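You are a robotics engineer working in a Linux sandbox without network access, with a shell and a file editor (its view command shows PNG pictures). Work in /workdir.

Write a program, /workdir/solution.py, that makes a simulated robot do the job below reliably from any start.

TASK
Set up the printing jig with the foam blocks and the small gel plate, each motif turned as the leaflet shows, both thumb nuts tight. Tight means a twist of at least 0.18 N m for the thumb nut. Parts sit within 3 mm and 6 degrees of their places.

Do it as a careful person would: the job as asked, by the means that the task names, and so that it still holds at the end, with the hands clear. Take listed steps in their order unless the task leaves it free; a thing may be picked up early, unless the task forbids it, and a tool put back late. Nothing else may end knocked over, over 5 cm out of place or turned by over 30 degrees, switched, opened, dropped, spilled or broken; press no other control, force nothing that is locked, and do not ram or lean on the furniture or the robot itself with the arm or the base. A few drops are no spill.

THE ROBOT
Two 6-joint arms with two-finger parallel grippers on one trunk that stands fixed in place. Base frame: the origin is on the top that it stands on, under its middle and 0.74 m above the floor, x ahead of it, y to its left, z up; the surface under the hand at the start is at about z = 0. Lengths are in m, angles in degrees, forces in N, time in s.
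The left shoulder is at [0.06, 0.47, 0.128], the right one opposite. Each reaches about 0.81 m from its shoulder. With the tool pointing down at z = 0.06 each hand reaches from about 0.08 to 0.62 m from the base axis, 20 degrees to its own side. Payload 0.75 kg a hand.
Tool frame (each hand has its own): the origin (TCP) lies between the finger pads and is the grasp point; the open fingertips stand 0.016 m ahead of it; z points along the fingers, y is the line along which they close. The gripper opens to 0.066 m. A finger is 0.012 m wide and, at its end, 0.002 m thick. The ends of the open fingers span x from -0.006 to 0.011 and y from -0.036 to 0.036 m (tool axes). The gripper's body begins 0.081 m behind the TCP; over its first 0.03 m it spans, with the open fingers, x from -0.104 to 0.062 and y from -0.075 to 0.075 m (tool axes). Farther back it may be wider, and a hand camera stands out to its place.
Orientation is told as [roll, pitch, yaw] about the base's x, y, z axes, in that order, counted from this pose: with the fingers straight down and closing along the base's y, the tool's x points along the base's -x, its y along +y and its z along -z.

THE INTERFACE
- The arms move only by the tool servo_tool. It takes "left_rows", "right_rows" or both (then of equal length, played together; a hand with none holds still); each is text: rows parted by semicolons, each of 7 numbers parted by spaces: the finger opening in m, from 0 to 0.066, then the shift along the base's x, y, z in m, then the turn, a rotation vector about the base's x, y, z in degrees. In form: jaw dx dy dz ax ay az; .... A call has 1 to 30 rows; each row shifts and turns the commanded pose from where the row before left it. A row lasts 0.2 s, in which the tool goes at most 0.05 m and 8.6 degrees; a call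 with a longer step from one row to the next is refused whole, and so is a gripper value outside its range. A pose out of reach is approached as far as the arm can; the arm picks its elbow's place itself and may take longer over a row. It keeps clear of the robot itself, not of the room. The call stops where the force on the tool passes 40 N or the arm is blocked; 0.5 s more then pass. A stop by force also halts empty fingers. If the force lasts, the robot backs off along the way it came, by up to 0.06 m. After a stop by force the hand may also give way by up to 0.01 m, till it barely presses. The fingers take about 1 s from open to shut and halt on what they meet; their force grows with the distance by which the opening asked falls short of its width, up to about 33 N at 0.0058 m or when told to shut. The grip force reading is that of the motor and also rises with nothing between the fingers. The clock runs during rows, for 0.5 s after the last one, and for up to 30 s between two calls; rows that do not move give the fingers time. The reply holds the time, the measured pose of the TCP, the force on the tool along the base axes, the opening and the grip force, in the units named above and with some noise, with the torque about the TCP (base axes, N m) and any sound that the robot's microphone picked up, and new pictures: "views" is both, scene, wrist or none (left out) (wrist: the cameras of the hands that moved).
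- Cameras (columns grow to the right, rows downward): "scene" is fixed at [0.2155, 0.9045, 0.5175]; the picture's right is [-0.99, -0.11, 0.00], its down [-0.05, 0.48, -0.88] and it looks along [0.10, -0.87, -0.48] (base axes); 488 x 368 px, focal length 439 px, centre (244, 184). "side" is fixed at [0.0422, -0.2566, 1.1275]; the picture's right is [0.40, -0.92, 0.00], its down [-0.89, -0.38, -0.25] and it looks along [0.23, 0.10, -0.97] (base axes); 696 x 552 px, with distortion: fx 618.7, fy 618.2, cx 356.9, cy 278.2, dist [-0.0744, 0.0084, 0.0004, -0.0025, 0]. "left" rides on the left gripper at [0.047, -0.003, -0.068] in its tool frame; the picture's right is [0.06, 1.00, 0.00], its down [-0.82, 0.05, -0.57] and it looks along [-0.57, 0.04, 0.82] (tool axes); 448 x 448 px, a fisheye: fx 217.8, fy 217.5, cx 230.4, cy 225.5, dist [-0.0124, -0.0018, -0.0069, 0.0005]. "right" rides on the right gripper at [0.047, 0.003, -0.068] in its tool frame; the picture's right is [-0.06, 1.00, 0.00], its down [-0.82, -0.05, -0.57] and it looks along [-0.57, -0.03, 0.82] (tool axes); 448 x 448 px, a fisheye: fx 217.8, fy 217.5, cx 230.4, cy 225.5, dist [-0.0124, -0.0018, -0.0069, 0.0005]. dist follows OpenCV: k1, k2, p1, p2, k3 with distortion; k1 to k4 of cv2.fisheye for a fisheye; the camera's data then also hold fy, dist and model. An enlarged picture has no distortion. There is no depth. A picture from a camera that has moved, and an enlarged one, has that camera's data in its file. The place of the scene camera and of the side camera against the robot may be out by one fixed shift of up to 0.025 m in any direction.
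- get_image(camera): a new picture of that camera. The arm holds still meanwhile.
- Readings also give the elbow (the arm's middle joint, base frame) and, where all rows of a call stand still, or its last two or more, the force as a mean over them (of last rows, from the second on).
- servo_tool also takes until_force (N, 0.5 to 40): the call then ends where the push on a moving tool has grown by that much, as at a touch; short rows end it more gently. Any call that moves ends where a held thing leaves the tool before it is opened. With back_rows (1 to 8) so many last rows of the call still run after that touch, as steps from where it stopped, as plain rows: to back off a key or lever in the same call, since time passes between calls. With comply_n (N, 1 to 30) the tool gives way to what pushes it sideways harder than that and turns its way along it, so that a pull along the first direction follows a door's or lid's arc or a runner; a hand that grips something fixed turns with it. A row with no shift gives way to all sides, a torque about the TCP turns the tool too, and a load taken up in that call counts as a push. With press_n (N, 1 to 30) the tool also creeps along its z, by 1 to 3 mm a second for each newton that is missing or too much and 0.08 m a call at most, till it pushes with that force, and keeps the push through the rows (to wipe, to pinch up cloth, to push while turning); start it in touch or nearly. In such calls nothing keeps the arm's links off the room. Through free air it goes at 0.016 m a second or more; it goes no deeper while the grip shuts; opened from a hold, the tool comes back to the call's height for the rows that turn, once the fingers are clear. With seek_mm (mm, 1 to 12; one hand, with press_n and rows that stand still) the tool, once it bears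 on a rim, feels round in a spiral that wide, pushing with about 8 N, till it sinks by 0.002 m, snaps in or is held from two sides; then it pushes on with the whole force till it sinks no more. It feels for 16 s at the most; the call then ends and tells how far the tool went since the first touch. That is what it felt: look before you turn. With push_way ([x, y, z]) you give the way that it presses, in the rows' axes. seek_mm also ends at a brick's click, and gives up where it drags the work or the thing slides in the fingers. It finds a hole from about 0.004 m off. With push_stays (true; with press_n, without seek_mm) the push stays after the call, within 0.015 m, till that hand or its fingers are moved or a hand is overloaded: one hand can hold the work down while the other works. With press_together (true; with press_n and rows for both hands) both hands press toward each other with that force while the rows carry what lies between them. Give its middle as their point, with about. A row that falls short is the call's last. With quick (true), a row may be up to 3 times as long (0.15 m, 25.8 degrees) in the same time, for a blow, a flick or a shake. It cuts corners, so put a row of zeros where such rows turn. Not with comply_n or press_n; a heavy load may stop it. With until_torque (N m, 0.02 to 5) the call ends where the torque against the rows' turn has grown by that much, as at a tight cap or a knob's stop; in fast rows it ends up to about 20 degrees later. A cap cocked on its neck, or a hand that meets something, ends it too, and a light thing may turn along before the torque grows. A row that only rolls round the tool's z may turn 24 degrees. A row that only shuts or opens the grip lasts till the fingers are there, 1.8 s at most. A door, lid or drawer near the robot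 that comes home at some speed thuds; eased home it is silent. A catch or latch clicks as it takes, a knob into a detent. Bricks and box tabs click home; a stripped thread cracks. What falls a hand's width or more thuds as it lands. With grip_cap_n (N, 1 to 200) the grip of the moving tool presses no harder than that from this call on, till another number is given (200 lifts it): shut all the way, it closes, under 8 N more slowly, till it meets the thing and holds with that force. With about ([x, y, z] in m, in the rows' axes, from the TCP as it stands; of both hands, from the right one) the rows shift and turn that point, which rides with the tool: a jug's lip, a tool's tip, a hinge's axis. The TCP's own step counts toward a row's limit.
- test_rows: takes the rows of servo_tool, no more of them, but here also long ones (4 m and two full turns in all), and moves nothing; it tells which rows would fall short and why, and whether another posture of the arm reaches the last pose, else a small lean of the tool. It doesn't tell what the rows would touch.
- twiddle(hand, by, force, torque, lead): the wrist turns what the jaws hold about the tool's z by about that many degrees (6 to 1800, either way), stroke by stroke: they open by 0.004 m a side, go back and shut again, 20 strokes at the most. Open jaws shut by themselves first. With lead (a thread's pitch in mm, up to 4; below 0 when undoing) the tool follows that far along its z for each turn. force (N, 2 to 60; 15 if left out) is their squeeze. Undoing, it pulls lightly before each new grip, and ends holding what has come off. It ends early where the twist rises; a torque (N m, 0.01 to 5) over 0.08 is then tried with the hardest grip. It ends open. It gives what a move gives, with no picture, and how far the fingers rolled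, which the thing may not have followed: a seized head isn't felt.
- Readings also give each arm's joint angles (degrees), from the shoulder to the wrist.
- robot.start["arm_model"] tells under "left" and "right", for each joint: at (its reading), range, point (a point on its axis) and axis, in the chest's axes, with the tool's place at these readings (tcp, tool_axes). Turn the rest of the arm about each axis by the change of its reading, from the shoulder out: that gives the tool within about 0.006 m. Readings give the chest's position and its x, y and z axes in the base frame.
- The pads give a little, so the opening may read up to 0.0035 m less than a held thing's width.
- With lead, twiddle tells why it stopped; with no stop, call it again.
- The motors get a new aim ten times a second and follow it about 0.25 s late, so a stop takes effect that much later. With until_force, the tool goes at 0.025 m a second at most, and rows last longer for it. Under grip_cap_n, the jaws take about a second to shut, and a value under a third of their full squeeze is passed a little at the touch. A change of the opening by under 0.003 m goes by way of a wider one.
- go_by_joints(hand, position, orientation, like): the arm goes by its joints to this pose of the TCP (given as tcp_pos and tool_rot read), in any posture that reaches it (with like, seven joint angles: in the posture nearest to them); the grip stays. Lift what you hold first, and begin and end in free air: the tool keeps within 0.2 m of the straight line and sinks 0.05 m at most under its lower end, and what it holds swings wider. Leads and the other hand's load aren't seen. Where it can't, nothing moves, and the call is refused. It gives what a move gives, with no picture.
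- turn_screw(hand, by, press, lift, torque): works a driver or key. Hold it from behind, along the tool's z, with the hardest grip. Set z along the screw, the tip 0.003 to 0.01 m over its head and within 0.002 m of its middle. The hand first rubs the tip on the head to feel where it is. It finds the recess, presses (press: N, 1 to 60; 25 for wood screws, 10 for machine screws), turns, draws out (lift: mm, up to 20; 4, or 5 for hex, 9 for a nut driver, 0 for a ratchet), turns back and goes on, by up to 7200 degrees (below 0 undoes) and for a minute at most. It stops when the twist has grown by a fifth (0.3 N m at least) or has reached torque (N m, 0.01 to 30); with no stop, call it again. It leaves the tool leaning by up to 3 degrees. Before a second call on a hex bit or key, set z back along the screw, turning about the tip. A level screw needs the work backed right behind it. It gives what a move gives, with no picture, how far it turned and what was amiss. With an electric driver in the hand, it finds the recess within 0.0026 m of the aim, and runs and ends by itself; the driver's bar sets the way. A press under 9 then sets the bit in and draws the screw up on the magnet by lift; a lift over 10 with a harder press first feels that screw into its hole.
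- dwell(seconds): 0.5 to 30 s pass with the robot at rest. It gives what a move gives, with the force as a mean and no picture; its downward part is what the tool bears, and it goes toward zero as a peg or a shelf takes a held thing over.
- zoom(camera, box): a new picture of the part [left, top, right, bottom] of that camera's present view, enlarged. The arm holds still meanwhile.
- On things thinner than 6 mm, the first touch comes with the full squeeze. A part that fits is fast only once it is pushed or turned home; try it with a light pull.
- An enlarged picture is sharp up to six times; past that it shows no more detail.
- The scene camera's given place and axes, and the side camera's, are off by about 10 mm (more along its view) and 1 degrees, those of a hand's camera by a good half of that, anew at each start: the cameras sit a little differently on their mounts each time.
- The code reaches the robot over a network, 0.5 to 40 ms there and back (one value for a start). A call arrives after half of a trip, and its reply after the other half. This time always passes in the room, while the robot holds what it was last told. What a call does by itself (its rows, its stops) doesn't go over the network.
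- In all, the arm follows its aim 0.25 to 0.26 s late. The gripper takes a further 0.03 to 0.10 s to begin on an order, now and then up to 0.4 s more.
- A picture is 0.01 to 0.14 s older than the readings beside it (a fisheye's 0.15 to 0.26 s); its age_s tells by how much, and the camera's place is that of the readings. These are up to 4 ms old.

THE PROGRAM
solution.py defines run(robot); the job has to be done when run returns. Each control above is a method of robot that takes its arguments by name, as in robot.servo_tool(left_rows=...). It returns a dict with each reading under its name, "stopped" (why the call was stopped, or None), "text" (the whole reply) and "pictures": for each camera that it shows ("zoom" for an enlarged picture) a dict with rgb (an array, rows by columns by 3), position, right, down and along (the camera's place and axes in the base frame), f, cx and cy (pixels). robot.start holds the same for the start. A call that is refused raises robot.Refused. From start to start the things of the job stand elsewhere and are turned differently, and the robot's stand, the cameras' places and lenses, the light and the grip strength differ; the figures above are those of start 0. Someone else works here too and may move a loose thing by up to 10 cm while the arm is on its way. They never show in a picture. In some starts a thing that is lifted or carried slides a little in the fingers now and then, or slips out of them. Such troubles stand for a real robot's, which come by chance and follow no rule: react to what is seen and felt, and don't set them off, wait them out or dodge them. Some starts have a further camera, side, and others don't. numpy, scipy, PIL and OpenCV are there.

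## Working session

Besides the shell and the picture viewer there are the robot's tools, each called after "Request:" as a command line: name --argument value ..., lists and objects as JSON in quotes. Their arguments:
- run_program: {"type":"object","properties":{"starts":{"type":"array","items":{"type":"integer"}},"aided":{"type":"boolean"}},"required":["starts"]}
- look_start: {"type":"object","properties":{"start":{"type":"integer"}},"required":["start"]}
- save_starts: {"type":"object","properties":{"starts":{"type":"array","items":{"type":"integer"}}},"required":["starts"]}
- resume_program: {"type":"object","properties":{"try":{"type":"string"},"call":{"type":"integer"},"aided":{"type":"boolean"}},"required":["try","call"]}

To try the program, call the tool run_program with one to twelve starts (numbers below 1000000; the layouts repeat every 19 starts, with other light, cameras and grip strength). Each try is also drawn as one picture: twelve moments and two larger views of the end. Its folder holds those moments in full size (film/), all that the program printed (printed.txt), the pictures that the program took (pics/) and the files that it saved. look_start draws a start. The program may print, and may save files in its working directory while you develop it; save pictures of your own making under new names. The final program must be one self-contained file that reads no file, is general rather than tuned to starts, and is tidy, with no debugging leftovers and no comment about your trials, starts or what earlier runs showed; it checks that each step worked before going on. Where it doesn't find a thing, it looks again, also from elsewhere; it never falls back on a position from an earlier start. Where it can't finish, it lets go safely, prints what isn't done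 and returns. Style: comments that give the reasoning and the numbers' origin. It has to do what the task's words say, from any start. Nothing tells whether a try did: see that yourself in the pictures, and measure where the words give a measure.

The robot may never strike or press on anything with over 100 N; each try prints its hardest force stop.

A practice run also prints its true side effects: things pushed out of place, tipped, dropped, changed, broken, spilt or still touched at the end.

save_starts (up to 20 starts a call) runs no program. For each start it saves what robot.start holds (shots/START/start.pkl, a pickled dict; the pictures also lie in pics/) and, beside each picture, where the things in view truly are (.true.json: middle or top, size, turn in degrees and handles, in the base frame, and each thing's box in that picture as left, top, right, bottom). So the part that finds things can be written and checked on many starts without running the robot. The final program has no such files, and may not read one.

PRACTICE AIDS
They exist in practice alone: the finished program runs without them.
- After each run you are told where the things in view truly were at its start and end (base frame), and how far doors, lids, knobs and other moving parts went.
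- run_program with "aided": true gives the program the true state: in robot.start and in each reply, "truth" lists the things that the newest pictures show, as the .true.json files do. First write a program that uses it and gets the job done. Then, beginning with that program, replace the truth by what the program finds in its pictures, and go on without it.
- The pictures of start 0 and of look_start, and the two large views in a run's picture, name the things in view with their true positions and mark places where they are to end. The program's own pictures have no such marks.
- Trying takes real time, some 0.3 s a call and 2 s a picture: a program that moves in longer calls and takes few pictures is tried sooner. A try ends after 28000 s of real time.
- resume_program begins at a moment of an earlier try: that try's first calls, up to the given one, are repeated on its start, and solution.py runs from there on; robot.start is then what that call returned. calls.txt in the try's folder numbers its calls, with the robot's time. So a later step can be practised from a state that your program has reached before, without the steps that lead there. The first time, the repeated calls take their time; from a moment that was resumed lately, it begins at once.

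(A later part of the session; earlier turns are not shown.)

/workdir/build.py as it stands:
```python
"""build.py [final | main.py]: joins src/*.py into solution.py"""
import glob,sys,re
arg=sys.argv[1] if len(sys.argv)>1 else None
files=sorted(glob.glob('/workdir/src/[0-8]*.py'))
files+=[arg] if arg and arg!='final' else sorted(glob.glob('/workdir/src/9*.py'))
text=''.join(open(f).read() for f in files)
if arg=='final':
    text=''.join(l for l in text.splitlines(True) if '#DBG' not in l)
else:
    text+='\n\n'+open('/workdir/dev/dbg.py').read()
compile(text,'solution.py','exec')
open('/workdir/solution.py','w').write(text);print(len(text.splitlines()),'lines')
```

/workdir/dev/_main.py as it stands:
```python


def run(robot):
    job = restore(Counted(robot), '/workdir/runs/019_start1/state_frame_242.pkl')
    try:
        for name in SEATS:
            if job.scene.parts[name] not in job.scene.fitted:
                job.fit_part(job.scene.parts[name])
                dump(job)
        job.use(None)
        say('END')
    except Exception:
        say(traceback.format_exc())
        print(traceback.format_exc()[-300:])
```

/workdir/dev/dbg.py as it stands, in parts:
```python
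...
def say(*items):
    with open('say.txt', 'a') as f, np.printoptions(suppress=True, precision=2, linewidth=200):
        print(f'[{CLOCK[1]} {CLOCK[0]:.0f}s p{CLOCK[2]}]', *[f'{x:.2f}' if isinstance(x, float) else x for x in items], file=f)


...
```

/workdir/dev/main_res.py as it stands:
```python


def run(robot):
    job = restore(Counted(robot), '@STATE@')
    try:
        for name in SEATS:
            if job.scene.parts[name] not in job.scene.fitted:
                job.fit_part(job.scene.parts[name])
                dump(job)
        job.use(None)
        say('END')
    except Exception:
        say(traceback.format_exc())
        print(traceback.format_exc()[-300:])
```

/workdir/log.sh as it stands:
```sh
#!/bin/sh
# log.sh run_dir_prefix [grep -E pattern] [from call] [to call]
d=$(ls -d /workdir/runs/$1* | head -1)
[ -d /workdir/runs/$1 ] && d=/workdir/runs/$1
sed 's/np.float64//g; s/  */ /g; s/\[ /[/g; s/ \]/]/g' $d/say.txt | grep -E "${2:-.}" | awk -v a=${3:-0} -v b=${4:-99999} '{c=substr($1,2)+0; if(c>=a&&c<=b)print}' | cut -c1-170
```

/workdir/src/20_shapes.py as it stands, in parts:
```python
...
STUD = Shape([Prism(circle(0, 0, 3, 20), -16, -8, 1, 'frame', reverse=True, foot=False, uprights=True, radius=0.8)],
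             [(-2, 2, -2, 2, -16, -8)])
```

```bash
cd /workdir && cat src/75_fitting.py; cat dev/dbg.py
```

```text
# ---------------------------------------------------------------- fitting the parts into the jig

# Each part's place in the jig (mm), in the leaflet's order: blocks row by row from the studs, bar, gel, frame, nuts.
SEATS = {'tree': (-18.4, 29.2, 10.5), 'heart': (-58.5, 29.2, 10.5), 'fish': (-18.4, -10.9, 10.5),
         'house': (-58.5, -10.9, 10.5), 'boat': (-18.4, -51, 10.5), 'moon': (-58.5, -51, 10.5),
         'bar': (-86.4, -11, 10.5), 'gel': (58.5, -11, 3.5), 'frame': (0, 0, 8),
         'nut': (80, 72, 24), 'other nut': (-80, 72, 24)}

# The ways in, as (x, y, z in mm from the seat, lean about x and y in degrees). The pockets leave 0.7 mm of play,
# less than the arm's tremor; so each part comes in with room to spare and is pushed against its neighbours or the
# walls. The arm is soft: a command 3 mm beyond them presses with about 1 N.
WALL_WAY = ((-3, -3, 24), (-3, -3, 6), (-3, 3, 6), (4, 2, 6), (2, 2, -2))
ROW_WAY = ((-3, -3, 24), (-3, -3, 13.5), (-3, 3, 13.5), (-3, 3, 5), (4, 1, 5), (2, 0, -2))
NOOK_WAY = ((-3, -3, 24), (-3, -3, 13.5), (-3, 3, 13.5), (4, 2.5, 13.5), (2, 2, -2))
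WAYS_IN = {'tree': WALL_WAY, 'heart': WALL_WAY, 'fish': WALL_WAY, 'house': NOOK_WAY, 'boat': ROW_WAY, 'moon': NOOK_WAY,
           'bar': ((-4, 0, 24), (-4, 0, 13.5), (4, 0, 13.5), (2, 0, -2)),
           # The gel plate dips one corner into its pocket, then that whole long edge. It goes on in a zigzag, as it
           # would jam like a drawer if it kept rubbing on one end wall.
           'gel': ((-4, -4, 22, -2.5, 6), (-4, -4, 11.5, -2.5, 6), (-4, 4, 11.5, -2.5, 6), (-4, 3, 8, 0, 6),
                   (6, -2.5, 8.5, 0, 6), (6, 3, 8.5, 0, 6), (5, 0, 2.5, 0, 3.5), (2, 0, -2))}

# Points of each part's top (mm) at which a finger presses it home and feels how high it lies.
TOUCH_POINTS = {'bar': ((0, -45, 0), (0, 45, 0)), 'gel': ((0, -45, 8.5), (0, 45, 8.5)),
                'frame': ((-57, 72, 0), (57, 72, 0), (16, -55, 0)), **{name: ((0, 0, 2),) for name in BLOCKS}}

START_OF_THREAD = 6 * MM  # how far over its seat a nut rests on the stud's tip
# Twists on a nut (N m). Seated, it takes 0.0065 more for each degree. TIGHT is the 0.18 asked for, with a margin
# for the reading's noise of 0.04; the fingers begin to slip at about 0.3.
DRAGGING, TIGHT = 0.07, 0.26


def waypoint(x, y, z, about_x=0, about_y=0):
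    return pose(rx(about_x * DEG) @ ry(about_y * DEG), np.array([x, y, z]) * MM)


class Job(Worker):
    def seat(self, part):
        return self.scene.jig.T @ shift(*np.array(SEATS[part.name]) * MM)

    def misplacement(self, part, T):
        """The twist from the part's seat to its pose T."""
        return untwist(inv(self.seat(part)) @ part.turned_like(T, self.seat(part)))

    def find_jig(self, arm, view):
        """Take the jig's pose from this picture, or else from higher up. Tells whether hand and jig are as they were."""
        scene, jig, before = self.scene, self.scene.jig, self.scene.jig.T
        scene.put(jig, flat(*before[:2, 3], JIG_Z, yaw_of(before)))
        if scene.locate(view, jig, spread(0.7, 1, 2.5, 1.5)):
            return np.linalg.norm((jig.T - before)[:2, 3]) < 8 * MM
        for _ in range(2):
            self.lift(arm, 60 * MM)
            if scene.locate(arm.look(), jig):
                return False
        self.free_hand()
        self.seek(jig, jig.T[:2, 3])
        raise Setback('the jig was not where it had been')

    def poke(self, *points):
        """Lead the end of the shut fingers down to the first point and on through the others, and up again.

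        The points are in the jig's frame and may lie within what is touched. Returns where the end got to."""
        jig, options = self.scene.jig.T, []
        for arm in self.arms:
            for turn in range(0, 360, 90):
                for pitch in (0, -12, 12, -25, 25):
                    R = jig[:3, :3] @ rz(turn * DEG) @ DOWN @ ry(pitch * DEG)
                    poses = [pose(R, p - R @ TIP) for p in apply(jig, points)]
                    poses = [arm.over(poses[0], 34 * MM)] + poses
                    if all(map(arm.reaches, poses)) and self.scene.arm_room(arm, poses[0], 0) > 0:
                        turning = np.linalg.norm(rotvec(R.T @ arm.tool[:3, :3]))
                        options.append((abs(pitch) + 40 * (arm not in self.busy) + 5 * turning, arm, poses))
        if not options:
            raise Setback('no hand reaches into the jig')
        _, arm, poses = min(options, key=lambda o: o[0])
        self.use(arm)
        self.travel(arm, poses[0], 0)
        for T in poses[1:]:
            arm.go(T, pace=5 * MM, free=False)
        end = apply(inv(jig) @ arm.tool, TIP) - 5 * MM * abs(arm.tool[2, 0]) * UP  # pitched, a corner touches first
        say('  poke', np.array(points[-1]) / MM, '->', end / MM)  #DBG
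        self.lift(arm, 20 * MM)
        return end

    def press_home(self, part):
        """Press on a part's top. Returns by how much it stays too high."""
        points = (np.array(TOUCH_POINTS[part.name]) + SEATS[part.name]) * MM
        return max(self.poke(p - 6 * MM * UP)[2] - p[2] for p in points)

    def nudge(self, part, side):
        """Push a part to its seat from one side, given as an axis of the jig."""
        half = np.abs(side) @ part.shape.high
        edge = apply(inv(self.scene.jig.T) @ part.turned_like(part.T, self.seat(part)), half * side - 5 * MM * UP)
        end = np.array(SEATS[part.name]) * MM + half * side
        self.poke(edge + 10 * MM * side, np.r_[end[:2], edge[2]])

    def wiggle(self, T, radius):
        """Rub the held part round its pose T in a circle, rocking it about the vertical, so that it finds its way in."""
        circle = [flat(radius * np.cos(a), radius * np.sin(a), 0, 0.4 * DEG * radius / MM * np.sin(2 * a))
                  for a in np.arange(0, 361, 30) * DEG]
        self.held.arm.follow([T @ step @ self.held.G for step in circle + [np.eye(4)]], free=False)

    def held_height(self):
        return self.misplacement(self.held.part, self.held.carried())[5]

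    def take_aim(self, step):
        """Bring the held part to this step from its seat, and see there how it sits and where the jig stands."""
        grasp, arm, part = self.held, self.held.arm, self.held.part
        for _ in range(3):
            self.travel(arm, self.seat(part) @ step @ grasp.G)
            view = arm.look()
            self.check_hold(view)
            self.find_jig(arm, view)
            off = untwist(inv(self.seat(part) @ step) @ grasp.carried())
            if np.linalg.norm(off[3:]) < 6 * MM and np.linalg.norm(off[:3]) < 3 * DEG:
                return
        self.travel(arm, self.seat(part) @ step @ grasp.G)

    def lead_in(self, turn):
        """Lead the held part along its way in. Returns how far over its seat the fingers let it get."""
        grasp, arm, part = self.held, self.held.arm, self.held.part
        way = [waypoint(*point) @ turn for point in WAYS_IN[part.name]]
        self.take_aim(way[0])
        seat = self.seat(part)
        drop = grasp.drop(seat @ turn, 9.5 * MM)
        if drop == np.inf:
            raise Setback(f'the {part.name} sits too deep in the fingers')
        for T in way[1:]:
            arm.go(seat @ raised(T, max(0, drop - 5 * MM - T[2, 3]) if drop else 0) @ grasp.G, pace=4 * MM, free=False)
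            e = untwist(inv(seat) @ grasp.carried() @ inv(turn))  #DBG
            say('  at', T[:3, 3] / MM, '->', e[3:] / MM, e[:3] / DEG, 'drop', drop / MM)  #DBG
        return drop

    def insert(self, turn):
        """Put the held part into its seat, as deep as the fingers let it, and let it go."""
        for _ in range(4):
            deep_enough = self.lead_in(turn) + 3 * MM
            for radius in (1.5 * MM, 2.5 * MM, 3.5 * MM):
                if self.held_height() > deep_enough:
                    say('  wiggle', self.held_height() / MM)  #DBG
                    self.wiggle(raised(self.seat(self.held.part) @ turn, self.held_height() - 6 * MM), radius)
            if self.held_height() < deep_enough:
                break
        self.let_go(self.held.arm, self.held.width + 4 * MM)

    def hang_frame(self):
        """Lead the held frame down over both studs, and let it go.

        Its holes leave 0.5 mm of play, and both at once are hard to hit. So the hole under the camera is dipped by
        3 mm and set on its stud; then the frame is swung about that stud till the other hole drops on too."""
        grasp, arm, part = self.held, self.held.arm, self.held.part
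        side = np.sign(grasp.G[0, 0])
        hole = shift(side * STUDS[1][0] * MM, STUDS[1][1] * MM, -PLATE)

        def tool(seat, height, swing=0.0, dip=1.2):
            return seat @ shift(z=height * MM) @ hole @ pose(rz(swing * DEG) @ ry(side * dip * DEG)) @ inv(hole) @ grasp.G

        for x, y, swing in ((0, 0, 0.6), (0, 0, 1.2), (1, 0, 1.2), (-1, 0, 1.2), (0, 1, 1.2), (0, -1, 1.2), (0, 0, 1.8)):
            # Right over it, the frame would hide too much of the jig.
            asides = [waypoint(*xy, 26) for xy in ((-35, -40), (0, -40), (-35, 0), (0, -20), (0, 0))]
            self.take_aim(next((step for step, T in ((step, self.seat(part) @ step @ grasp.G) for step in asides)
                                if arm.reaches(T) and self.room_at(arm, T) > 10 * MM), asides[-1]))
            seat = self.seat(part) @ shift(x * MM, y * MM)
            arm.go(tool(seat, 25), pace=12 * MM)
            arm.go(tool(seat, 19.5), pace=3 * MM)
            aim = arm.settle(tool(seat, 19.5), 0.7 * MM, (inv(grasp.G) @ hole)[:3, 3])
            seat = aim @ inv(tool(seat, 19.5)) @ seat
            at = lambda: untwist(inv(self.seat(part) @ hole) @ grasp.carried() @ hole)[[3, 4, 5, 0, 1, 2]] / ([MM] * 3 + [DEG] * 3)  #DBG
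            w0 = at()  #DBG
            arm.go(tool(seat, 10.5), pace=2.5 * MM, free=False)  # a harder push would tilt it in the fingers
            w1 = at()  #DBG
            arm.follow([tool(seat, 10.5, swing * np.sin(a)) for a in np.linspace(0, 2 * np.pi, 25)], free=False)
            w2 = at()  #DBG
            arm.go(tool(seat, 5, dip=0), pace=2.5 * MM, free=False)
            say('HANG', x, y, w0, w1, w2, at(), self.held_height() / MM)  #DBG
            if self.held_height() < 9 * MM:
                arm.go(tool(seat, -6, dip=0), pace=4 * MM, free=False)
                say('  hung', at())  #DBG
                if self.held_height() < 6 * MM:  # else a window has caught on a block
                    return self.let_go(arm, grasp.width + 8 * MM)
            arm.go(tool(seat, 26, dip=0), pace=4 * MM, free=False)
        raise Setback('the frame does not find its studs')

    def bed(self, part):
        """Check that a part sits in its place, and help it in if it nearly does. Tells whether it sits."""
        for attempt in range(4):
            arm = self.busy[0]
            if attempt:
                self.lift(arm, 20 * MM, OPEN)
            view = arm.look()
            found = self.scene.locate(view, part)
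            if part.name != 'frame':  # which hides the jig
                self.find_jig(arm, view)
            if not found:
                self.seek(part, part.T[:2, 3])
            below = min(0, self.misplacement(part, part.T)[5])
            if found:  # it can't lie below its seat: the picture has then misjudged how far away it is
                ray = part.T[:3, 3] - view.eye[:3, 3]
                part.T = shift(*(-below * ray / min(ray[2], -0.6 * np.linalg.norm(ray)))) @ part.T
            off = self.misplacement(part, part.T)
            say('PLACED', part.name, off[3:] / MM, off[:3] / DEG)  #DBG
            aside, high, tilt = np.abs(off[3:5]).max(), off[5], np.linalg.norm(off[:2])
            # The sunken bar's height is hard to see; a block that tilts much is wedged, and pushing makes that worse.
            if (aside > 16 * MM or high > (22 if part.name == 'bar' else 16) * MM or abs(off[2]) > 15 * DEG
                    or tilt > (10 if part.name in BLOCKS else 35) * DEG):
                return False
            # Blocks and the frame show their poses well; with one stud in its hole, the frame would tilt by 2.5 degrees.
            level = tilt < (4 if part.name in BLOCKS else 1.4) * DEG and abs(off[2]) < 4 * DEG
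            if part.name not in ('bar', 'gel') and level and aside < 2.5 * MM and high < 3 * MM:
                return True
            # The others fill their places, so for them the height tells all.
            if aside < (2.5 if part.name in BLOCKS else 6) * MM and abs(off[2]) < 4 * DEG:
                high = self.press_home(part)
                if high < 2.2 * MM:
                    return high > -3.5 * MM  # else the finger met nothing
            if part.name == 'frame':  # it hangs on the studs, or lies beside them
                return False
            # Push from the side that stands out or rides up.
            lean = off[3:5] + 20 * MM * np.array([-off[1], off[0]])
            self.nudge(part, np.eye(3)[np.abs(lean).argmax()] * np.sign(lean[np.abs(lean).argmax()]))
        return False

    def sight_stud(self, turn):
        """The held nut's seat, from one picture of nut and stud: the jig's pose gives it to a millimetre only."""
        grasp, arm, part = self.held, self.held.arm, self.held.part
        for aside in (16 * MM, 24 * MM, 20 * MM):  # right over it, the nut would hide the stud from the camera
            T = arm.over(raised(self.seat(part) @ turn, 14 * MM) @ grasp.G, 6 * MM)
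            beside = shift(*(-aside * unit(T[:3, 0] * (1, 1, 0)))) @ T
            self.travel(arm, beside if arm.reaches(beside) and self.room_at(arm, beside) > 4 * MM else T)
            view = arm.look()
            self.check_hold(view)
            if not self.find_jig(arm, view):
                continue
            found = fit_around(view, STUD, self.seat(part), spread(0.1, 0.1, 1.5, 0.3), 3, [(NUT, part.T)])
            say('stud', found.seen, found.share, self.misplacement(part, found.T)[3:] / MM)  #DBG
            log('stud', self.seat(part), (found.T, found.seen, found.share))  #DBG
            if found.seen > 15 and found.share > 0.55:
                return found.T
        return self.seat(part)

    def comes_loose(self):
        """Whether a light pull lifts the held nut. If it does not, the thread has it, and it is let go.

        A loose nut follows the pull of 7 mm; a fast one lifts the jig's corner by half of that at most."""
        arm, before = self.held.arm, self.held.arm.tool
        arm.go(raised(before, 7 * MM), pace=3 * MM, free=False)
        say('pull', (arm.tool - before)[2, 3] / MM, 'w', arm.width / MM)  #DBG
        if arm.tool[2, 3] - before[2, 3] > 5 * MM or arm.width < self.held.width - 6 * MM:
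            return True
        arm.go(before, pace=3 * MM, free=False)
        self.let_go(arm, self.held.width + 12 * MM)
        return False

    def set_on_stud(self):
        """Set the held nut on its stud, start the thread, and let it go."""
        grasp, arm, part = self.held, self.held.arm, self.held.part
        turns = grasp.stroke(self.seat(part))
        # The hole takes the stud from about 1 mm off. Later tries aim off, most of all along the camera's view.
        for x, y in ((-0.7, 0), (-1.4, 0), (0, 0), (-0.7, 1), (-0.7, -1), (-2.2, 0), (1, 0), (-0.7, 0)) if turns else ():
            seat = self.sight_stud(turns[0])
            seat0 = seat  #DBG
            seat = shift(*((seat @ turns[0] @ grasp.G)[:3, :2] @ (x * MM, y * MM))) @ seat
            over = raised(seat @ turns[0], START_OF_THREAD + 4.5 * MM) @ grasp.G
            arm.go(arm.over(over, 5 * MM), over, pace=6 * MM)
            over = arm.settle(over, 0.8 * MM, TIP)
            w0 = ((grasp.carried() - seat0)[:3, 3] @ arm.tool[:3, :3] * (1, 1, -1)) / MM  #DBG
            arm.go(raised(over, -7.5 * MM), pace=3 * MM, free=False)
            w1 = ((grasp.carried() - seat0)[:3, 3] @ arm.tool[:3, :3] * (1, 1, -1)) / MM  #DBG
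            self.turn_nut(grasp, seat, turns, START_OF_THREAD)
            w2 = ((grasp.carried() - seat0)[:3, 3] @ arm.tool[:3, :3] * (1, 1, -1)) / MM  #DBG
            say('ON STUD', x, y, w0, w1, w2)  #DBG
            if not self.comes_loose():
                return
        raise Setback(f'the {part.name} does not find its stud')

    def turn_nut(self, grasp, seat, turns, height):
        """One stroke with the fingers on the nut, which is that far over its seat. Tells whether it got tight."""
        arm = grasp.arm
        # The command keeps 3 mm under the nut, which sinks 1 mm a turn: that light push starts the thread.
        poses = [raised(seat @ T, height - 3 * MM - i * MM / 90) @ grasp.G for i, T in enumerate(turns)]
        i, twists = 0, [0, 0]
        while i < len(poses) - 1:
            # The twist is read every 24 degrees, and every 4 once the nut drags.
            before, i = i, min(i + (1 if twists[-1] > DRAGGING else 6), len(poses) - 1)
            arm.follow(poses[i:before:-2][::-1], free=False, rest=0)
            arm.roll_torques.append(arm.roll_torque)
            twists.append(arm.roll_torque - np.median(arm.roll_torques))  # most readings are of friction alone
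            (twists[-1] > DRAGGING or i % 42 == 0) and say('  turn', 4 * i, 'M %.3f net %.3f' % (arm.roll_torque, twists[-1]), 'q5', arm.q[5] / DEG, self.misplacement(grasp.part, grasp.carried())[3:] / MM, arm.width / MM)  #DBG
            # The second test is for a weak grip, which slips round the nut before it gives the full twist.
            if np.mean(twists[-2:]) > TIGHT or np.median(([0] * 9 + twists)[-9:]) > 0.8 * TIGHT:
                return True
        return False

    def nut_height(self, grasp, turn, height):
        """How far a nut, last that far over its seat, stands over it now; None if it is not on its stud."""
        arm, part, scene = grasp.arm, grasp.part, self.scene
        self.use(arm)
        self.travel(arm, arm.over(raised(self.seat(part) @ turn, height) @ grasp.G, HOVER), OPEN)
        view = arm.look()
        if not self.find_jig(arm, view):
            raise Setback('the jig had to be found anew')
        # On its stud it can only rise or sink, so a poorer fit will do than anywhere else.
        found = part.refine(view, raised(self.seat(part), height), spread(1, 1, 1, 2), scene.others(part))
        log('locate', part.name, part.T, (found.T, found.seen, found.share))  #DBG
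        part.T = found.T
        if found.share < 0.55 or found.seen < 25 or np.linalg.norm(self.misplacement(part, part.T)[3:5]) > 3 * MM:
            self.seek(part, part.T[:2, 3])
        off = self.misplacement(part, part.T)
        say('NUT', found.seen, found.share, off[3:] / MM, off[:2] / DEG, 'expected', height / MM)  #DBG
        return off[5] if np.linalg.norm(off[3:5]) < 6 * MM else None

    def screw(self, part):
        """Turn a nut on its stud till it is tight. Tells whether it is; if not, it is to be put on anew."""
        strokes = [(g, g.stroke(raised(self.seat(part), 4 * MM))) for g in all_grasps(self.scene, self.arms, part, turns=(0,))]
        grasp, turns = max(strokes, key=lambda s: len(s[1]) - 0.15 * s[0].cost - s[0].blame() + 5 * (s[0].arm in self.busy))
        self.chosen = grasp
        say('screw', grasp.label, 4 * len(turns))  #DBG
        arm, opening = grasp.arm, grasp.width + 12 * MM
        height, tight, turned = np.clip(self.misplacement(part, part.T)[5], 0, START_OF_THREAD), False, 0
        while turns and turned < 12:  # the thread has 6 turns
            height = self.nut_height(grasp, turns[-1 if tight else 0], height)
            if height is None or (turned > 4 and height > START_OF_THREAD - 1.5 * MM):
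                return False  # it fell off, or the thread does not take
            if tight:
                if height < 2.5 * MM:
                    return True
                break
            part.T = raised(self.seat(part) @ turns[0], height)
            self.use(arm)
            self.travel(arm, arm.over(part.T @ grasp.G, HOVER), OPEN)
            turned += len(turns) / 90
            try:
                self.close_on(grasp, opening)
                tight = self.turn_nut(grasp, self.seat(part), turns, height)
                height = max(0, height - len(turns) / 90 * MM)
            except Setback as trouble:  # the next stroke makes up for it  #DBG
                say('SETBACK stroke', trouble)  #DBG
            except Setback:
                pass  # the next stroke makes up for it
            self.let_go(arm, opening)
        raise Setback(f'the {part.name} does not come down on the frame')

    def bring(self, part):
        """Pick a part up and take it to its place, or to where it can be gripped for that. Tells which."""
        way = [waypoint(x, y, 0, *lean) for x, y, _, *lean in WAYS_IN.get(part.name, ())]
        target, final = self.pick(part, self.seat(part), way)
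        if part.name in NUTS and np.linalg.norm((part.T - self.seat(part))[:2, 3]) < 15 * MM and not self.comes_loose():
            return True
        if not final:
            self.set_down(target)
        elif part.name in NUTS:
            self.set_on_stud()
        elif part.name == 'frame':
            self.hang_frame()
        else:
            self.insert(inv(self.seat(part)) @ target)
        return final

    def fit_part(self, part):
        scene, reason, astray, patience = self.scene, 'it does not go in', True, 12
        while True:
            if patience <= 0:
                raise Setback(reason)
            self.chosen, patience = None, patience - 1
            try:
                self.free_hand()
                if astray or part.T is None or np.abs(self.misplacement(part, part.T)[3:]).max() > 16 * MM:
                    astray = False  # if it slips on the way, it may well fall into its place
                    if not self.bring(part):
                        astray = True
                        continue
                if self.screw(part) if part.name in NUTS else self.bed(part):
                    break
                astray = True
            except Setback as trouble:
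                reason, patience = trouble, patience - 5 * isinstance(trouble, Lost)
                say('SETBACK', trouble)  #DBG
            part.failed += [self.chosen] if self.chosen else []
        scene.fitted.append(part)
        part.T = flat(*part.T[:2, 3], self.seat(part)[2, 3], yaw_of(part.T))
        if part.name in ('bar', 'gel', 'frame'):
            scene.lock()
import pickle, traceback
LOG = []


def log(kind, *items):
    def pack(x):
        if isinstance(x, dict) and 'rgb' in x:
            return dict(x, rgb=cv2.imencode('.png', x['rgb'])[1])
        return x.copy() if isinstance(x, np.ndarray) else x
    with open('log.pkl', 'ab') as f:
        pickle.dump((kind, CLOCK[0], CLOCK[1]) + tuple(pack(x) for x in items), f)


def say(*items):
    with open('say.txt', 'a') as f, np.printoptions(suppress=True, precision=2, linewidth=200):
        print(f'[{CLOCK[1]} {CLOCK[0]:.0f}s p{CLOCK[2]}]', *[f'{x:.2f}' if isinstance(x, float) else x for x in items], file=f)


CLOCK = [0, 0, 0]


class Counted:
    def __init__(self, robot):
        self.robot, self.start, self.Refused = robot, robot.start, robot.Refused

    def __getattr__(self, name):
        def call(**kw):
            r = getattr(self.robot, name)(**kw)
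            CLOCK[0], CLOCK[1], CLOCK[2] = r.get('clock', CLOCK[0]), CLOCK[1] + 1, CLOCK[2] + (name in ('get_image', 'zoom'))
            if r.get('truth'):
                log('truth', r['truth'])
            return r
        return call


def state_of(job):
    keep = ('offsets', 'mount', 'white', 'told_mount', 'command', 'side', 'unsure', 'jaw', 'q', 'width')
    return dict(clock=list(CLOCK), arms=[{k: getattr(a, k) for k in keep} for a in job.arms], board=job.scene.board,
                parts={n: p.T for n, p in job.scene.parts.items()}, fitted=[p.name for p in job.scene.fitted],
                busy=[a.hand for a in job.busy])


def restore(robot, path):
    S = pickle.load(open(path, 'rb'))
    job = Job.__new__(Job)
    job.robot, job.scene, job.held, job.arms, job.source, job.chosen = robot, Scene(), None, [], None, None
    for hand, d in zip(('left', 'right'), S['arms']):
        a = Arm.__new__(Arm)
        a.robot, a.hand, a.roll_torques = robot, hand, [0.09] * 3
        a.__dict__.update(d)
        job.arms.append(a)
    job.busy = [a for a in job.arms if a.hand in S['busy']]
    job.scene.set_board(S['board'])
    for n, T in S['parts'].items():
        job.scene.parts[n].T = T
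    job.scene.fitted = [job.scene.parts[n] for n in S['fitted']]
    if 'bar' in S['fitted']:
        all_fitted = job.scene.fitted
        job.scene.fitted = [p for p in all_fitted if p.name not in NUTS]
        for p in job.scene.fitted:
            p.T = np.eye(4)
        job.scene.lock()
        job.scene.fitted = all_fitted
    CLOCK[:] = S['clock']
    return job


def dump(job):
    pickle.dump(state_of(job), open(f'state_{len(job.scene.fitted)}_{CLOCK[1]}.pkl', 'wb'))
```

```bash
cd /workdir && ./log.sh 034_start65 'stud|ON STUD|pull|SETBACK|doubt jig|plan .*nut|hold .*nut' | cut -c1-230 | head -100
```

```text
[170 377s p46] SETBACK the fingers did not close on the bar
[248 527s p57] plan nut ('right', 0, 0, 8) 3.50 True
[256 548s p59] hold nut 32 0.66 [0.04 0.13 -0.06] [0.37 0.87 -1.] tip in part [1.24 -0.87 -6.84] w 23.30
[256 548s p59] stud 27 0.70 [-1.21 0.16 0.01]
[275 570s p59] ON STUD -0.70 0 [-1.39 -0.83 10.61] [0.57 -1.35 9.36] [1.58 2.16 9.39]
[276 572s p59] pull 7.21 w 23.30
[279 584s p60] hold nut 32 0.67 [0.16 -0. -0.03] [0.31 0.12 -0.62] tip in part [0.94 -1. -6.21] w 23.30
[279 584s p60] stud 27 0.78 [0.73 0.22 0.01]
[297 606s p60] ON STUD -1.40 0 [-1.66 -0.5 10.58] [-0.81 -0.6 8.22] [0.12 0.96 8.39]
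[298 607s p60] pull 8.01 w 23.30
[301 620s p61] hold nut 32 0.68 [0.17 0.01 -0.04] [0.06 -0.03 -0.1] tip in part [0.88 -0.99 -6.11] w 23.30
[301 620s p61] stud 27 0.60 [-0.84 0.31 0.01]
[320 642s p61] ON STUD 0 0 [-0.93 -1.74 9.48] [0.14 -1.54 8.31] [1.76 2.84 8.19]
[321 643s p61] pull 7.52 w 23.30
[324 656s p62] hold nut 34 0.63 [-0.01 0.15 -0.04] [-0.48 -0.03 -1.91] tip in part [1.37 -0.96 -4.19] w 23.30
[324 656s p62] stud 27 0.65 [-0.84 -0.01 0.]
[343 678s p62] ON STUD -0.70 1 [-0.08 0.66 10.68] [-1.39 0.64 6.53] [-0.76 -0.7 4.88]
[344 680s p62] pull 0.44 w 23.30
[488 911s p69] plan other nut ('right', 0, 0, 8) 3.50 True
[496 931s p71] hold other nut 31 0.71 [-0.12 0.61 -0.02] [0.01 1.12 -0.55] tip in part [-1.3 -1.11 -7.08] w 24.20
[496 931s p71] doubt jig 351 0.60
[498 934s p72] doubt jig 701 0.69
[500 936s p73] hold other nut 31 0.66 [-0.1 -0.09 0.05] [0.1 -0.18 -0.32] tip in part [-1.42 -0.92 -6.76] w 24.20
[500 936s p73] doubt jig 282 0.65
[500 936s p73] stud 27 0.80 [0.44 -0.7 0.01]
[517 957s p73] ON STUD -0.70 0 [-0.35 0.15 10.97] [0.27 0.17 7.18] [1.08 2.72 7.36]
[518 959s p73] pull 6.33 w 24.20
[521 971s p74] hold other nut 30 0.70 [0.09 0.13 0.03] [-0.07 -0.21 0.17] tip in part [-1.33 -0.72 -6.93] w 24.20
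[521 971s p74] doubt jig 324 0.61
[523 974s p75] doubt jig 576 0.69
[525 976s p76] hold other nut 31 0.70 [-0.06 -0.09 -0.03] [-0.13 0.35 0.17] tip in part [-1.21 -1.06 -7.09] w 24.20
[525 976s p76] doubt jig 304 0.63
[525 976s p76] stud 27 0.69 [-0.55 -0.73 -0.]
[544 999s p76] ON STUD -1.40 0 [-1.01 -0.44 11.81] [-0.22 -0.83 7.62] [2.09 1.7 7.73]
[545 1000s p76] pull 7.71 w 24.20
[548 1012s p77] hold other nut 31 0.71 [-0.07 0.19 0.07] [0.17 -0.19 -0.22] tip in part [-1.36 -0.86 -6.88] w 24.20
[548 1012s p77] doubt jig 337 0.60
[550 1015s p78] doubt jig 608 0.68
[552 1017s p79] hold other nut 31 0.69 [-0.07 0. -0.03] [-0.07 0.17 0.02] tip in part [-1.28 -1.03 -6.9] w 24.20
[552 1017s p79] doubt jig 287 0.63
[552 1017s p79] stud 27 0.59 [-0.16 -0.13 0.01]
[570 1039s p79] ON STUD 0 0 [-0.45 -0.3 10.29] [0.68 -2.5 8.64] [2.97 2.8 8.55]
[571 1040s p79] pull 8.52 w 24.20
[574 1053s p80] hold other nut 30 0.70 [0.13 0.39 0.05] [0.09 -0.28 -0.02] tip in part [-1.33 -0.77 -6.89] w 24.20
[574 1053s p80] doubt jig 333 0.59
[576 1055s p81] doubt jig 622 0.69
[578 1057s p82] hold other nut 31 0.67 [-0.06 -0.08 0.05] [-0.15 0.21 0.1] tip in part [-1.19 -0.96 -7.] w 24.20
[578 1057s p82] doubt jig 295 0.65
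[578 1057s p82] stud 28 0.71 [0.14 -0.46 0.01]
[594 1078s p82] ON STUD -0.70 1 [-1.06 0.68 9.91] [-0.14 0.6 7.24] [0.76 2.35 7.17]
[595 1079s p82] pull 7.23 w 24.00
[598 1092s p83] hold other nut 30 0.69 [0.08 0.32 -0.01] [0.07 -0.18 -0.] tip in part [-1.22 -0.79 -7.] w 24.00
[598 1092s p83] doubt jig 324 0.58
[600 1094s p84] doubt jig 567 0.69
[602 1096s p85] hold other nut 31 0.67 [-0.08 0.3 0.07] [-0.06 0.19 0.17] tip in part [-1.12 -0.97 -7.18] w 24.00
[602 1096s p85] doubt jig 298 0.65
[602 1096s p85] stud 27 0.63 [0.03 -0.29 0.01]
[621 1119s p85] ON STUD -0.70 -1 [-0.62 -0.41 12.21] [0.39 -0.7 7.74] [3.19 0.82 7.8]
[622 1120s p85] pull 7.81 w 24.00
[625 1132s p86] hold other nut 31 0.68 [0.05 0.29 -0.06] [0.03 -0.04 -0.05] tip in part [-1.11 -0.95 -7.13] w 24.00
[625 1132s p86] doubt jig 323 0.57
[627 1135s p87] doubt jig 597 0.69
[629 1137s p88] hold other nut 31 0.66 [-0.09 0.03 0.07] [0.08 0.01 -0.14] tip in part [-1.19 -0.94 -6.99] w 24.00
[629 1137s p88] doubt jig 267 0.62
[629 1137s p88] stud 27 0.61 [-0.88 -0.77 0.01]
[648 1160s p88] ON STUD -2.20 0 [-3.02 -0.83 11.68] [-1.59 -1.09 7.64] [1.35 0.77 7.55]
[649 1162s p88] pull 5.93 w 24.00
[652 1174s p89] hold other nut 31 0.67 [0.05 0.18 -0.02] [-0.13 -0.08 0.25] tip in part [-1.03 -0.87 -7.24] w 24.00
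[652 1174s p89] doubt jig 318 0.60
[654 1177s p90] doubt jig 557 0.68
[656 1179s p91] hold other nut 31 0.71 [0.09 0.34 -0.08] [-0.1 0.06 0.19] tip in part [-0.89 -0.95 -7.44] w 24.00
[656 1179s p91] doubt jig 261 0.64
[656 1179s p91] stud 27 0.62 [0.11 -0.32 0.01]
[675 1202s p91] ON STUD 1 0 [2.13 -0.22 10.82] [2.26 -0.29 7.82] [1.82 6.08 7.91]
[676 1203s p91] pull 7.83 w 23.40
[679 1216s p92] hold other nut 29 0.62 [-0.03 0.75 0.] [0.09 -0.15 -0.15] tip in part [-0.88 -0.79 -7.3] w 23.40
[679 1216s p92] doubt jig 304 0.57
[681 1218s p93] doubt jig 534 0.68
[683 1220s p94] hold other nut 29 0.65 [-0.04 0.33 0.] [0.03 0.09 -0.11] tip in part [-0.87 -0.88 -7.2] w 23.40
[683 1220s p94] doubt jig 261 0.63
[683 1220s p94] stud 27 0.60 [-0.08 -0.35 0.01]
[701 1242s p94] ON STUD -0.70 0 [-1.78 -0.06 10.43] [-0.26 0.75 7.4] [0.64 2.83 7.58]
[702 1243s p94] pull 7.89 w 23.40
[702 1243s p94] SETBACK the other nut does not find its stud
[705 1249s p95] hold other nut 29 0.70 [0.03 1.65 0.] [0.08 -0.04 0.59] tip in part [-0.72 -0.85 -7.81] w 23.40
[708 1254s p95] plan other nut ('right', 30, 0, 8) 8.50 True
[716 1274s p97] hold other nut 31 0.66 [0.02 0.11 0.] [-0.33 0.72 -0.84] tip in part [0.22 -0.79 -7.04] w 23.40
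[716 1274s p97] doubt jig 316 0.62
[720 1279s p99] hold other nut 30 0.72 [-0.19 0.28 0.03] [0.03 0.09 0.17] tip in part [0.22 -0.86 -7.21] w 23.40
[720 1279s p99] doubt jig 300 0.63
[720 1279s p99] stud 28 0.69 [0.21 0.11 0.01]
[739 1302s p99] ON STUD -0.70 0 [1.03 0.74 11.4] [0.43 0.44 8.18] [2.67 3.18 8.27]
[740 1303s p99] pull 7.22 w 23.40
[743 1316s p100] hold other nut 31 0.69 [-0.02 0.1 -0.] [0.1 -0.04 -0.32] tip in part [0.14 -0.81 -6.89] w 23.40
[743 1316s p100] doubt jig 325 0.61
[745 1318s p101] doubt jig 614 0.68
[747 1320s p102] hold other nut 30 0.72 [0.17 0.11 -0.07] [-0.18 0.01 0.27] tip in part [0.34 -0.84 -7.16] w 23.40
[747 1320s p102] doubt jig 291 0.67
[747 1320s p102] stud 27 0.75 [-0.67 -0.9 -0.]
[767 1344s p102] ON STUD -1.40 0 [-1.88 0.94 9.52] [-1.36 0.81 9.25] [-1.21 0.03 7.51]
```

```bash
cd /workdir && for d in runs/033_* runs/034_*; do echo -n "$d: "; grep -h -E 'ON STUD|pull' $d/say.txt 2>/dev/null | awk '/ON STUD/{printf "(%s,%s)", $6,$7} /pull/{printf "%s ", ($5>5?"x":"OK")}'; echo; done
```

```text
runs/033_start57: (-0.70,0)OK (-0.70,0)OK 
runs/033_start58: (-0.70,0)OK (-0.70,0)OK 
runs/033_start59: (-0.70,0)x (-1.40,0)OK (-0.70,0)OK 
runs/033_start60: (-0.70,0)OK (-0.70,0)OK 
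runs/033_start61: (-0.70,0)OK (-0.70,0)OK 
runs/033_start62: (-0.70,0)x (-1.40,0)OK (-0.70,0)OK 
runs/033_start63: (-0.70,0)OK (-0.70,0)x (-1.40,0)OK 
runs/033_start64: (-0.70,0)OK (-0.70,0)x (-1.40,0)OK 
runs/033_start69: (-0.70,0)OK (-0.70,0)OK 
runs/033_start70: (-0.70,0)OK (-0.70,0)OK 
runs/033_start74: (-0.70,0)OK (-0.70,0)OK 
runs/033_start75: (-0.70,0)OK (-0.70,0)OK 
runs/034_start65: (-0.70,0)x (-1.40,0)x (0,0)x (-0.70,1)OK (-0.70,0)x (-1.40,0)x (0,0)x (-0.70,1)x (-0.70,-1)x (-2.20,0)x (1,0)x (-0.70,0)x (-0.70,0)x (-1.40,0)OK 
runs/034_start66: (-0.70,0)x (-1.40,0)OK (-0.70,0)x (-1.40,0)OK 
runs/034_start67: (-0.70,0)x (-1.40,0)OK (-0.70,0)OK 
runs/034_start68: (-0.70,0)OK (-0.70,0)OK 
runs/034_start71: (-0.70,0)OK (-0.70,0)OK 
runs/034_start72: (-0.70,0)OK (-0.70,0)OK 
runs/034_start73: (-0.70,0)OK (-0.70,0)OK 
runs/034_start76: (-0.70,0)OK (-0.70,0)OK 
runs/034_start77: (-0.70,0)OK (-0.70,0)OK 
runs/034_start78: (-0.70,0)OK (-0.70,0)OK 
runs/034_start79: (-0.70,0)OK (-0.70,0)OK 
runs/034_start80: (-0.70,0)OK (-0.70,0)OK 
```

```bash
cd /workdir && cat > dev/studstat.py <<'E'
import glob,re,numpy as np
for d in sorted(glob.glob('runs/03[1-4]_*')):
    try: L=open(d+'/say.txt').read().splitlines()
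    except: continue
    out=[];w=None;hand=''
    for l in L:
        if 'plan' in l and 'nut' in l: hand=l.split("('")[1][0]
        if 'ON STUD' in l:
            v=re.findall(r'\[([-\d. e]+)\]',l); w=[np.array(x.split(),float) for x in v]
        elif ' pull ' in l and w is not None:
            p=float(l.split('pull')[1].split()[0])
            out.append(f"{hand}{'OK' if p<5 else 'x'}({w[1][0]:.1f},{w[1][1]:.1f},{w[1][2]:.1f})"); w=None
    print(d[5:],' '.join(out))
E
python3 dev/studstat.py
```

```text
031_start38 rOK(-0.8,-1.1,3.9) rOK(-0.9,-1.5,2.2)
031_start41 
031_start42 rOK(-0.6,1.3,6.4) rx(1.6,-0.4,7.4) rOK(-0.8,0.2,6.2)
031_start43 rOK(0.2,0.2,5.5) lOK(0.1,-1.4,4.8)
031_start47 rOK(-0.2,1.0,4.2) rx(-1.7,-0.6,4.7) rOK(-3.6,-0.5,4.9)
031_start48 rOK(0.3,0.7,5.5) lOK(-1.7,-0.2,4.9)
031_start50 lOK(-0.7,-0.6,4.0) rOK(0.1,0.4,6.8)
031_start51 
031_start52 rOK(-3.1,-0.6,6.4) lOK(0.2,-0.9,6.0)
031_start54 rOK(-0.6,0.1,4.9) lOK(-0.8,0.5,4.4)
031_start55 rOK(0.4,-1.1,6.4) lx(-0.4,-0.6,7.9) lOK(-0.7,0.6,5.8)
031_start56 rOK(-0.7,-1.8,3.7)
033_start57 rOK(0.2,-0.2,4.5) rOK(-0.1,-1.1,5.1)
033_start58 rOK(0.2,-0.5,7.0) lOK(0.5,-0.4,7.9)
033_start59 rx(0.8,-0.4,7.5) rOK(-0.2,-0.2,6.7) rOK(-0.3,-1.1,6.5)
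033_start60 rOK(-4.5,1.4,5.0) rOK(-0.5,-0.8,7.8)
033_start61 rOK(0.1,-0.3,6.9) rOK(0.3,0.3,6.9)
033_start62 rx(-0.5,0.2,7.1) rOK(-0.5,1.4,5.4) lOK(-1.4,0.4,4.3)
033_start63 rOK(0.3,0.5,7.5) lx(-1.1,-1.4,6.1) lOK(-1.4,0.9,3.6)
033_start64 rOK(-0.1,0.5,5.7) lx(0.2,-0.3,4.9) lOK(-0.0,1.4,2.5)
033_start69 lOK(0.4,0.7,4.7) rOK(-0.8,-0.8,6.6)
033_start70 rOK(-0.3,-0.6,6.4) lOK(-1.4,-0.0,5.2)
033_start74 rOK(-0.3,-0.7,5.4) lOK(-1.1,-0.7,5.4)
033_start75 rOK(0.3,-0.9,3.3) lOK(-1.7,-0.9,6.9)
034_start65 rx(0.6,-1.4,9.4) rx(-0.8,-0.6,8.2) rx(0.1,-1.5,8.3) rOK(-1.4,0.6,6.5) rx(0.3,0.2,7.2) rx(-0.2,-0.8,7.6) rx(0.7,-2.5,8.6) rx(-0.1,0.6,7.2) rx(0.4,-0.7,7.7) rx(-1.6,-1.1,7.6) rx(2.3,-0.3,7.8) rx(-0.3,0.8,7.4) rx(0.4,0.4,8.2) rOK(-1.4,0.8,9.2)
034_start66 rx(0.1,0.5,3.8) rOK(-0.2,0.0,4.6) rx(-1.6,-1.7,6.4) rOK(-3.6,-0.1,4.9)
034_start67 rx(-0.5,-1.9,6.2) rOK(-0.3,-0.9,6.9) lOK(-2.3,0.8,3.3)
034_start68 rOK(0.2,0.5,5.2) rOK(-0.1,0.7,4.8)
034_start71 rOK(-2.4,-0.6,4.8) lOK(-0.1,0.5,4.8)
034_start72 rOK(0.1,-1.2,7.4) lOK(0.4,-0.4,7.2)
034_start73 rOK(0.6,-0.1,8.1) lOK(-1.0,0.0,4.9)
034_start76 rOK(-0.2,-1.7,5.1) rOK(-0.1,-0.3,6.5)
034_start77 rOK(-0.8,0.2,4.2) lOK(0.6,-1.6,7.5)
034_start78 rOK(0.5,-0.1,6.5) rOK(1.3,1.0,5.4)
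034_start79 rOK(-1.9,-1.6,4.1) rOK(0.1,-0.1,3.1)
034_start80 rOK(0.4,-0.1,6.2) rOK(-1.2,-0.3,4.9)
```

```bash
cd /workdir && cat res.sh; ls dev; ls runs/034_start80; tail -25 runs/034_start80/say.txt | cut -c1-200; tail -3 runs/034_start80/calls.txt | cut -c1-200; ls runs | cut -c1-3 | uniq | tr '\n' ' '
```

```text
#!/bin/sh
# res.sh state.pkl [main]
sed "s#@STATE@#/workdir/runs/$1#" ${2:-dev/main_res.py} > dev/_main.py && python3 build.py dev/_main.py
_main.py
base0.py
cal1.pkl
cal1.py
cal2.py
cal3.py
cal4.py
cal5.pkl
cal5.py
cal6.py
col.py
core.py
dbg.py
ed.py
fing.pkl
fing1.py
fing2.py
fing3.pkl
fing3.py
fr1.py
fr2.py
fr3.py
jigfit.pkl
kin0.py
ksim.py
leaf.png
leaf.py
lib.py
m_bar.py
m_blk.py
m_blk2.py
m_blk3.py
m_fn.py
m_frame.py
m_gel.py
m_gel2.py
m_gel3.py
m_jig.pkl
m_jig.py
m_jig2.py
m_rest.py
m_scene0.jpg
m_scene10.jpg
m_side0.jpg
m_side10.jpg
main1.py
main_meas.py
main_nut.py
main_nut2.py
main_res.py
main_seek.py
main_survey.py
meas_jig.py
mont.py
motif.pkl
param.py
s.png
s1.png
s2.png
sheet.py
show.py
solution_029.py
solution_031.py
solution_033.py
studstat.py
sv.pkl
t1.py
t10.py
t11.py
t12.py
t13.py
t14.py
t15.py
t16.py
t17.py
t2.py
t20.py
t21.py
t22.py
t23.py
t24.py
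t25.py
t26.py
t3.pkl
t3.py
t4.py
t5.py
t6.py
t7.py
t8.py
t9.py
truth.pkl
truth.py
vis0.py
why.py
calls.txt
film
film.png
log.pkl
pics
printed.txt
say.txt
solution.py
state_0_49.pkl
state_10_410.pkl
state_1_64.pkl
state_2_83.pkl
state_3_98.pkl
state_4_117.pkl
state_5_134.pkl
state_6_149.pkl
state_7_181.pkl
state_8_208.pkl
state_9_230.pkl
[445 862s p65]   settle [0.94 1.42 0.11]
[447 865s p65] grip [-0.53  0.37  0.65] width 23.60
[454 872s p65]   turn 168 M 0.069 net -0.033 q5 5.14 [ 1.23 -0.92  3.12] 23.50
[458 877s p65]   turn 264 M 0.202 net 0.099 q5 104.56 [-0.04 -1.65  2.76] 23.40
[467 896s p66] NUT 44 0.72 [-0.85 -0.31  4.06] [-0.13 -0.09] expected 3.33
[471 902s p66] grip [1.73 0.17 0.17] width 23.80
[478 911s p66]   turn 168 M 0.053 net -0.051 q5 5.04 [-0.66 -0.26  2.93] 23.30
[490 933s p67] NUT 44 0.80 [-0.77 -0.26  3.  ] [-0.14 -0.03] expected 3.14
[494 939s p67] grip [-0.22 -0.1  -1.29] width 23.90
[501 948s p67]   turn 168 M 0.046 net -0.056 q5 5.15 [ 1.03 -0.34  3.26] 23.60
[505 952s p67]   turn 264 M 0.177 net 0.076 q5 105.01 [ 0.53 -0.82  2.81] 23.60
[514 971s p68] NUT 44 0.80 [-0.76 -0.29  1.99] [-0.12 -0.04] expected 2.08
[518 977s p68] grip [1.33 0.1  0.44] width 23.40
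[525 985s p68]   turn 168 M 0.014 net -0.089 q5 5.38 [-0.41 -0.15  0.72] 23.40
[529 990s p68]   turn 264 M 0.176 net 0.073 q5 105.17 [0.58 0.52 0.39] 23.40
[538 1009s p69] NUT 44 0.80 [-0.8  -0.22  1.33] [-0.05 -0.24] expected 1.06
[542 1015s p69] grip [-0.65  0.34  1.26] width 23.60
[549 1023s p69]   turn 168 M 0.082 net -0.021 q5 5.75 [ 1.93 -1.19 -0.53] 23.50
[561 1046s p70] NUT 44 0.82 [-0.8  -0.28  0.05] [-0.16 -0.  ] expected 0.41
[565 1052s p70] grip [0.76 0.31 0.22] width 24.00
[572 1060s p70]   turn 168 M 0.025 net -0.076 q5 5.39 [ 0.21 -0.52 -0.87] 23.60
[575 1064s p70]   turn 240 M 0.342 net 0.241 q5 81.17 [ 0.38 -0.58 -1.54] 23.20
[576 1064s p70]   turn 244 M 0.485 net 0.383 q5 85.03 [ 0.39 -0.6  -1.65] 23.20
[580 1071s p71] NUT 44 0.81 [-0.76 -0.19 -0.35] [-0.01 -0.12] expected 0.00
[581 1076s p71] END
579 1071.0 s servo_tool
580 1071.0 s get_image
581 1075.7 s servo_tool
002 003 004 005 006 007 008 009 010 011 012 013 014 015 016 017 018 019 020 021 022 023 024 025 026 027 028 029 030 031 032 033 034 
```

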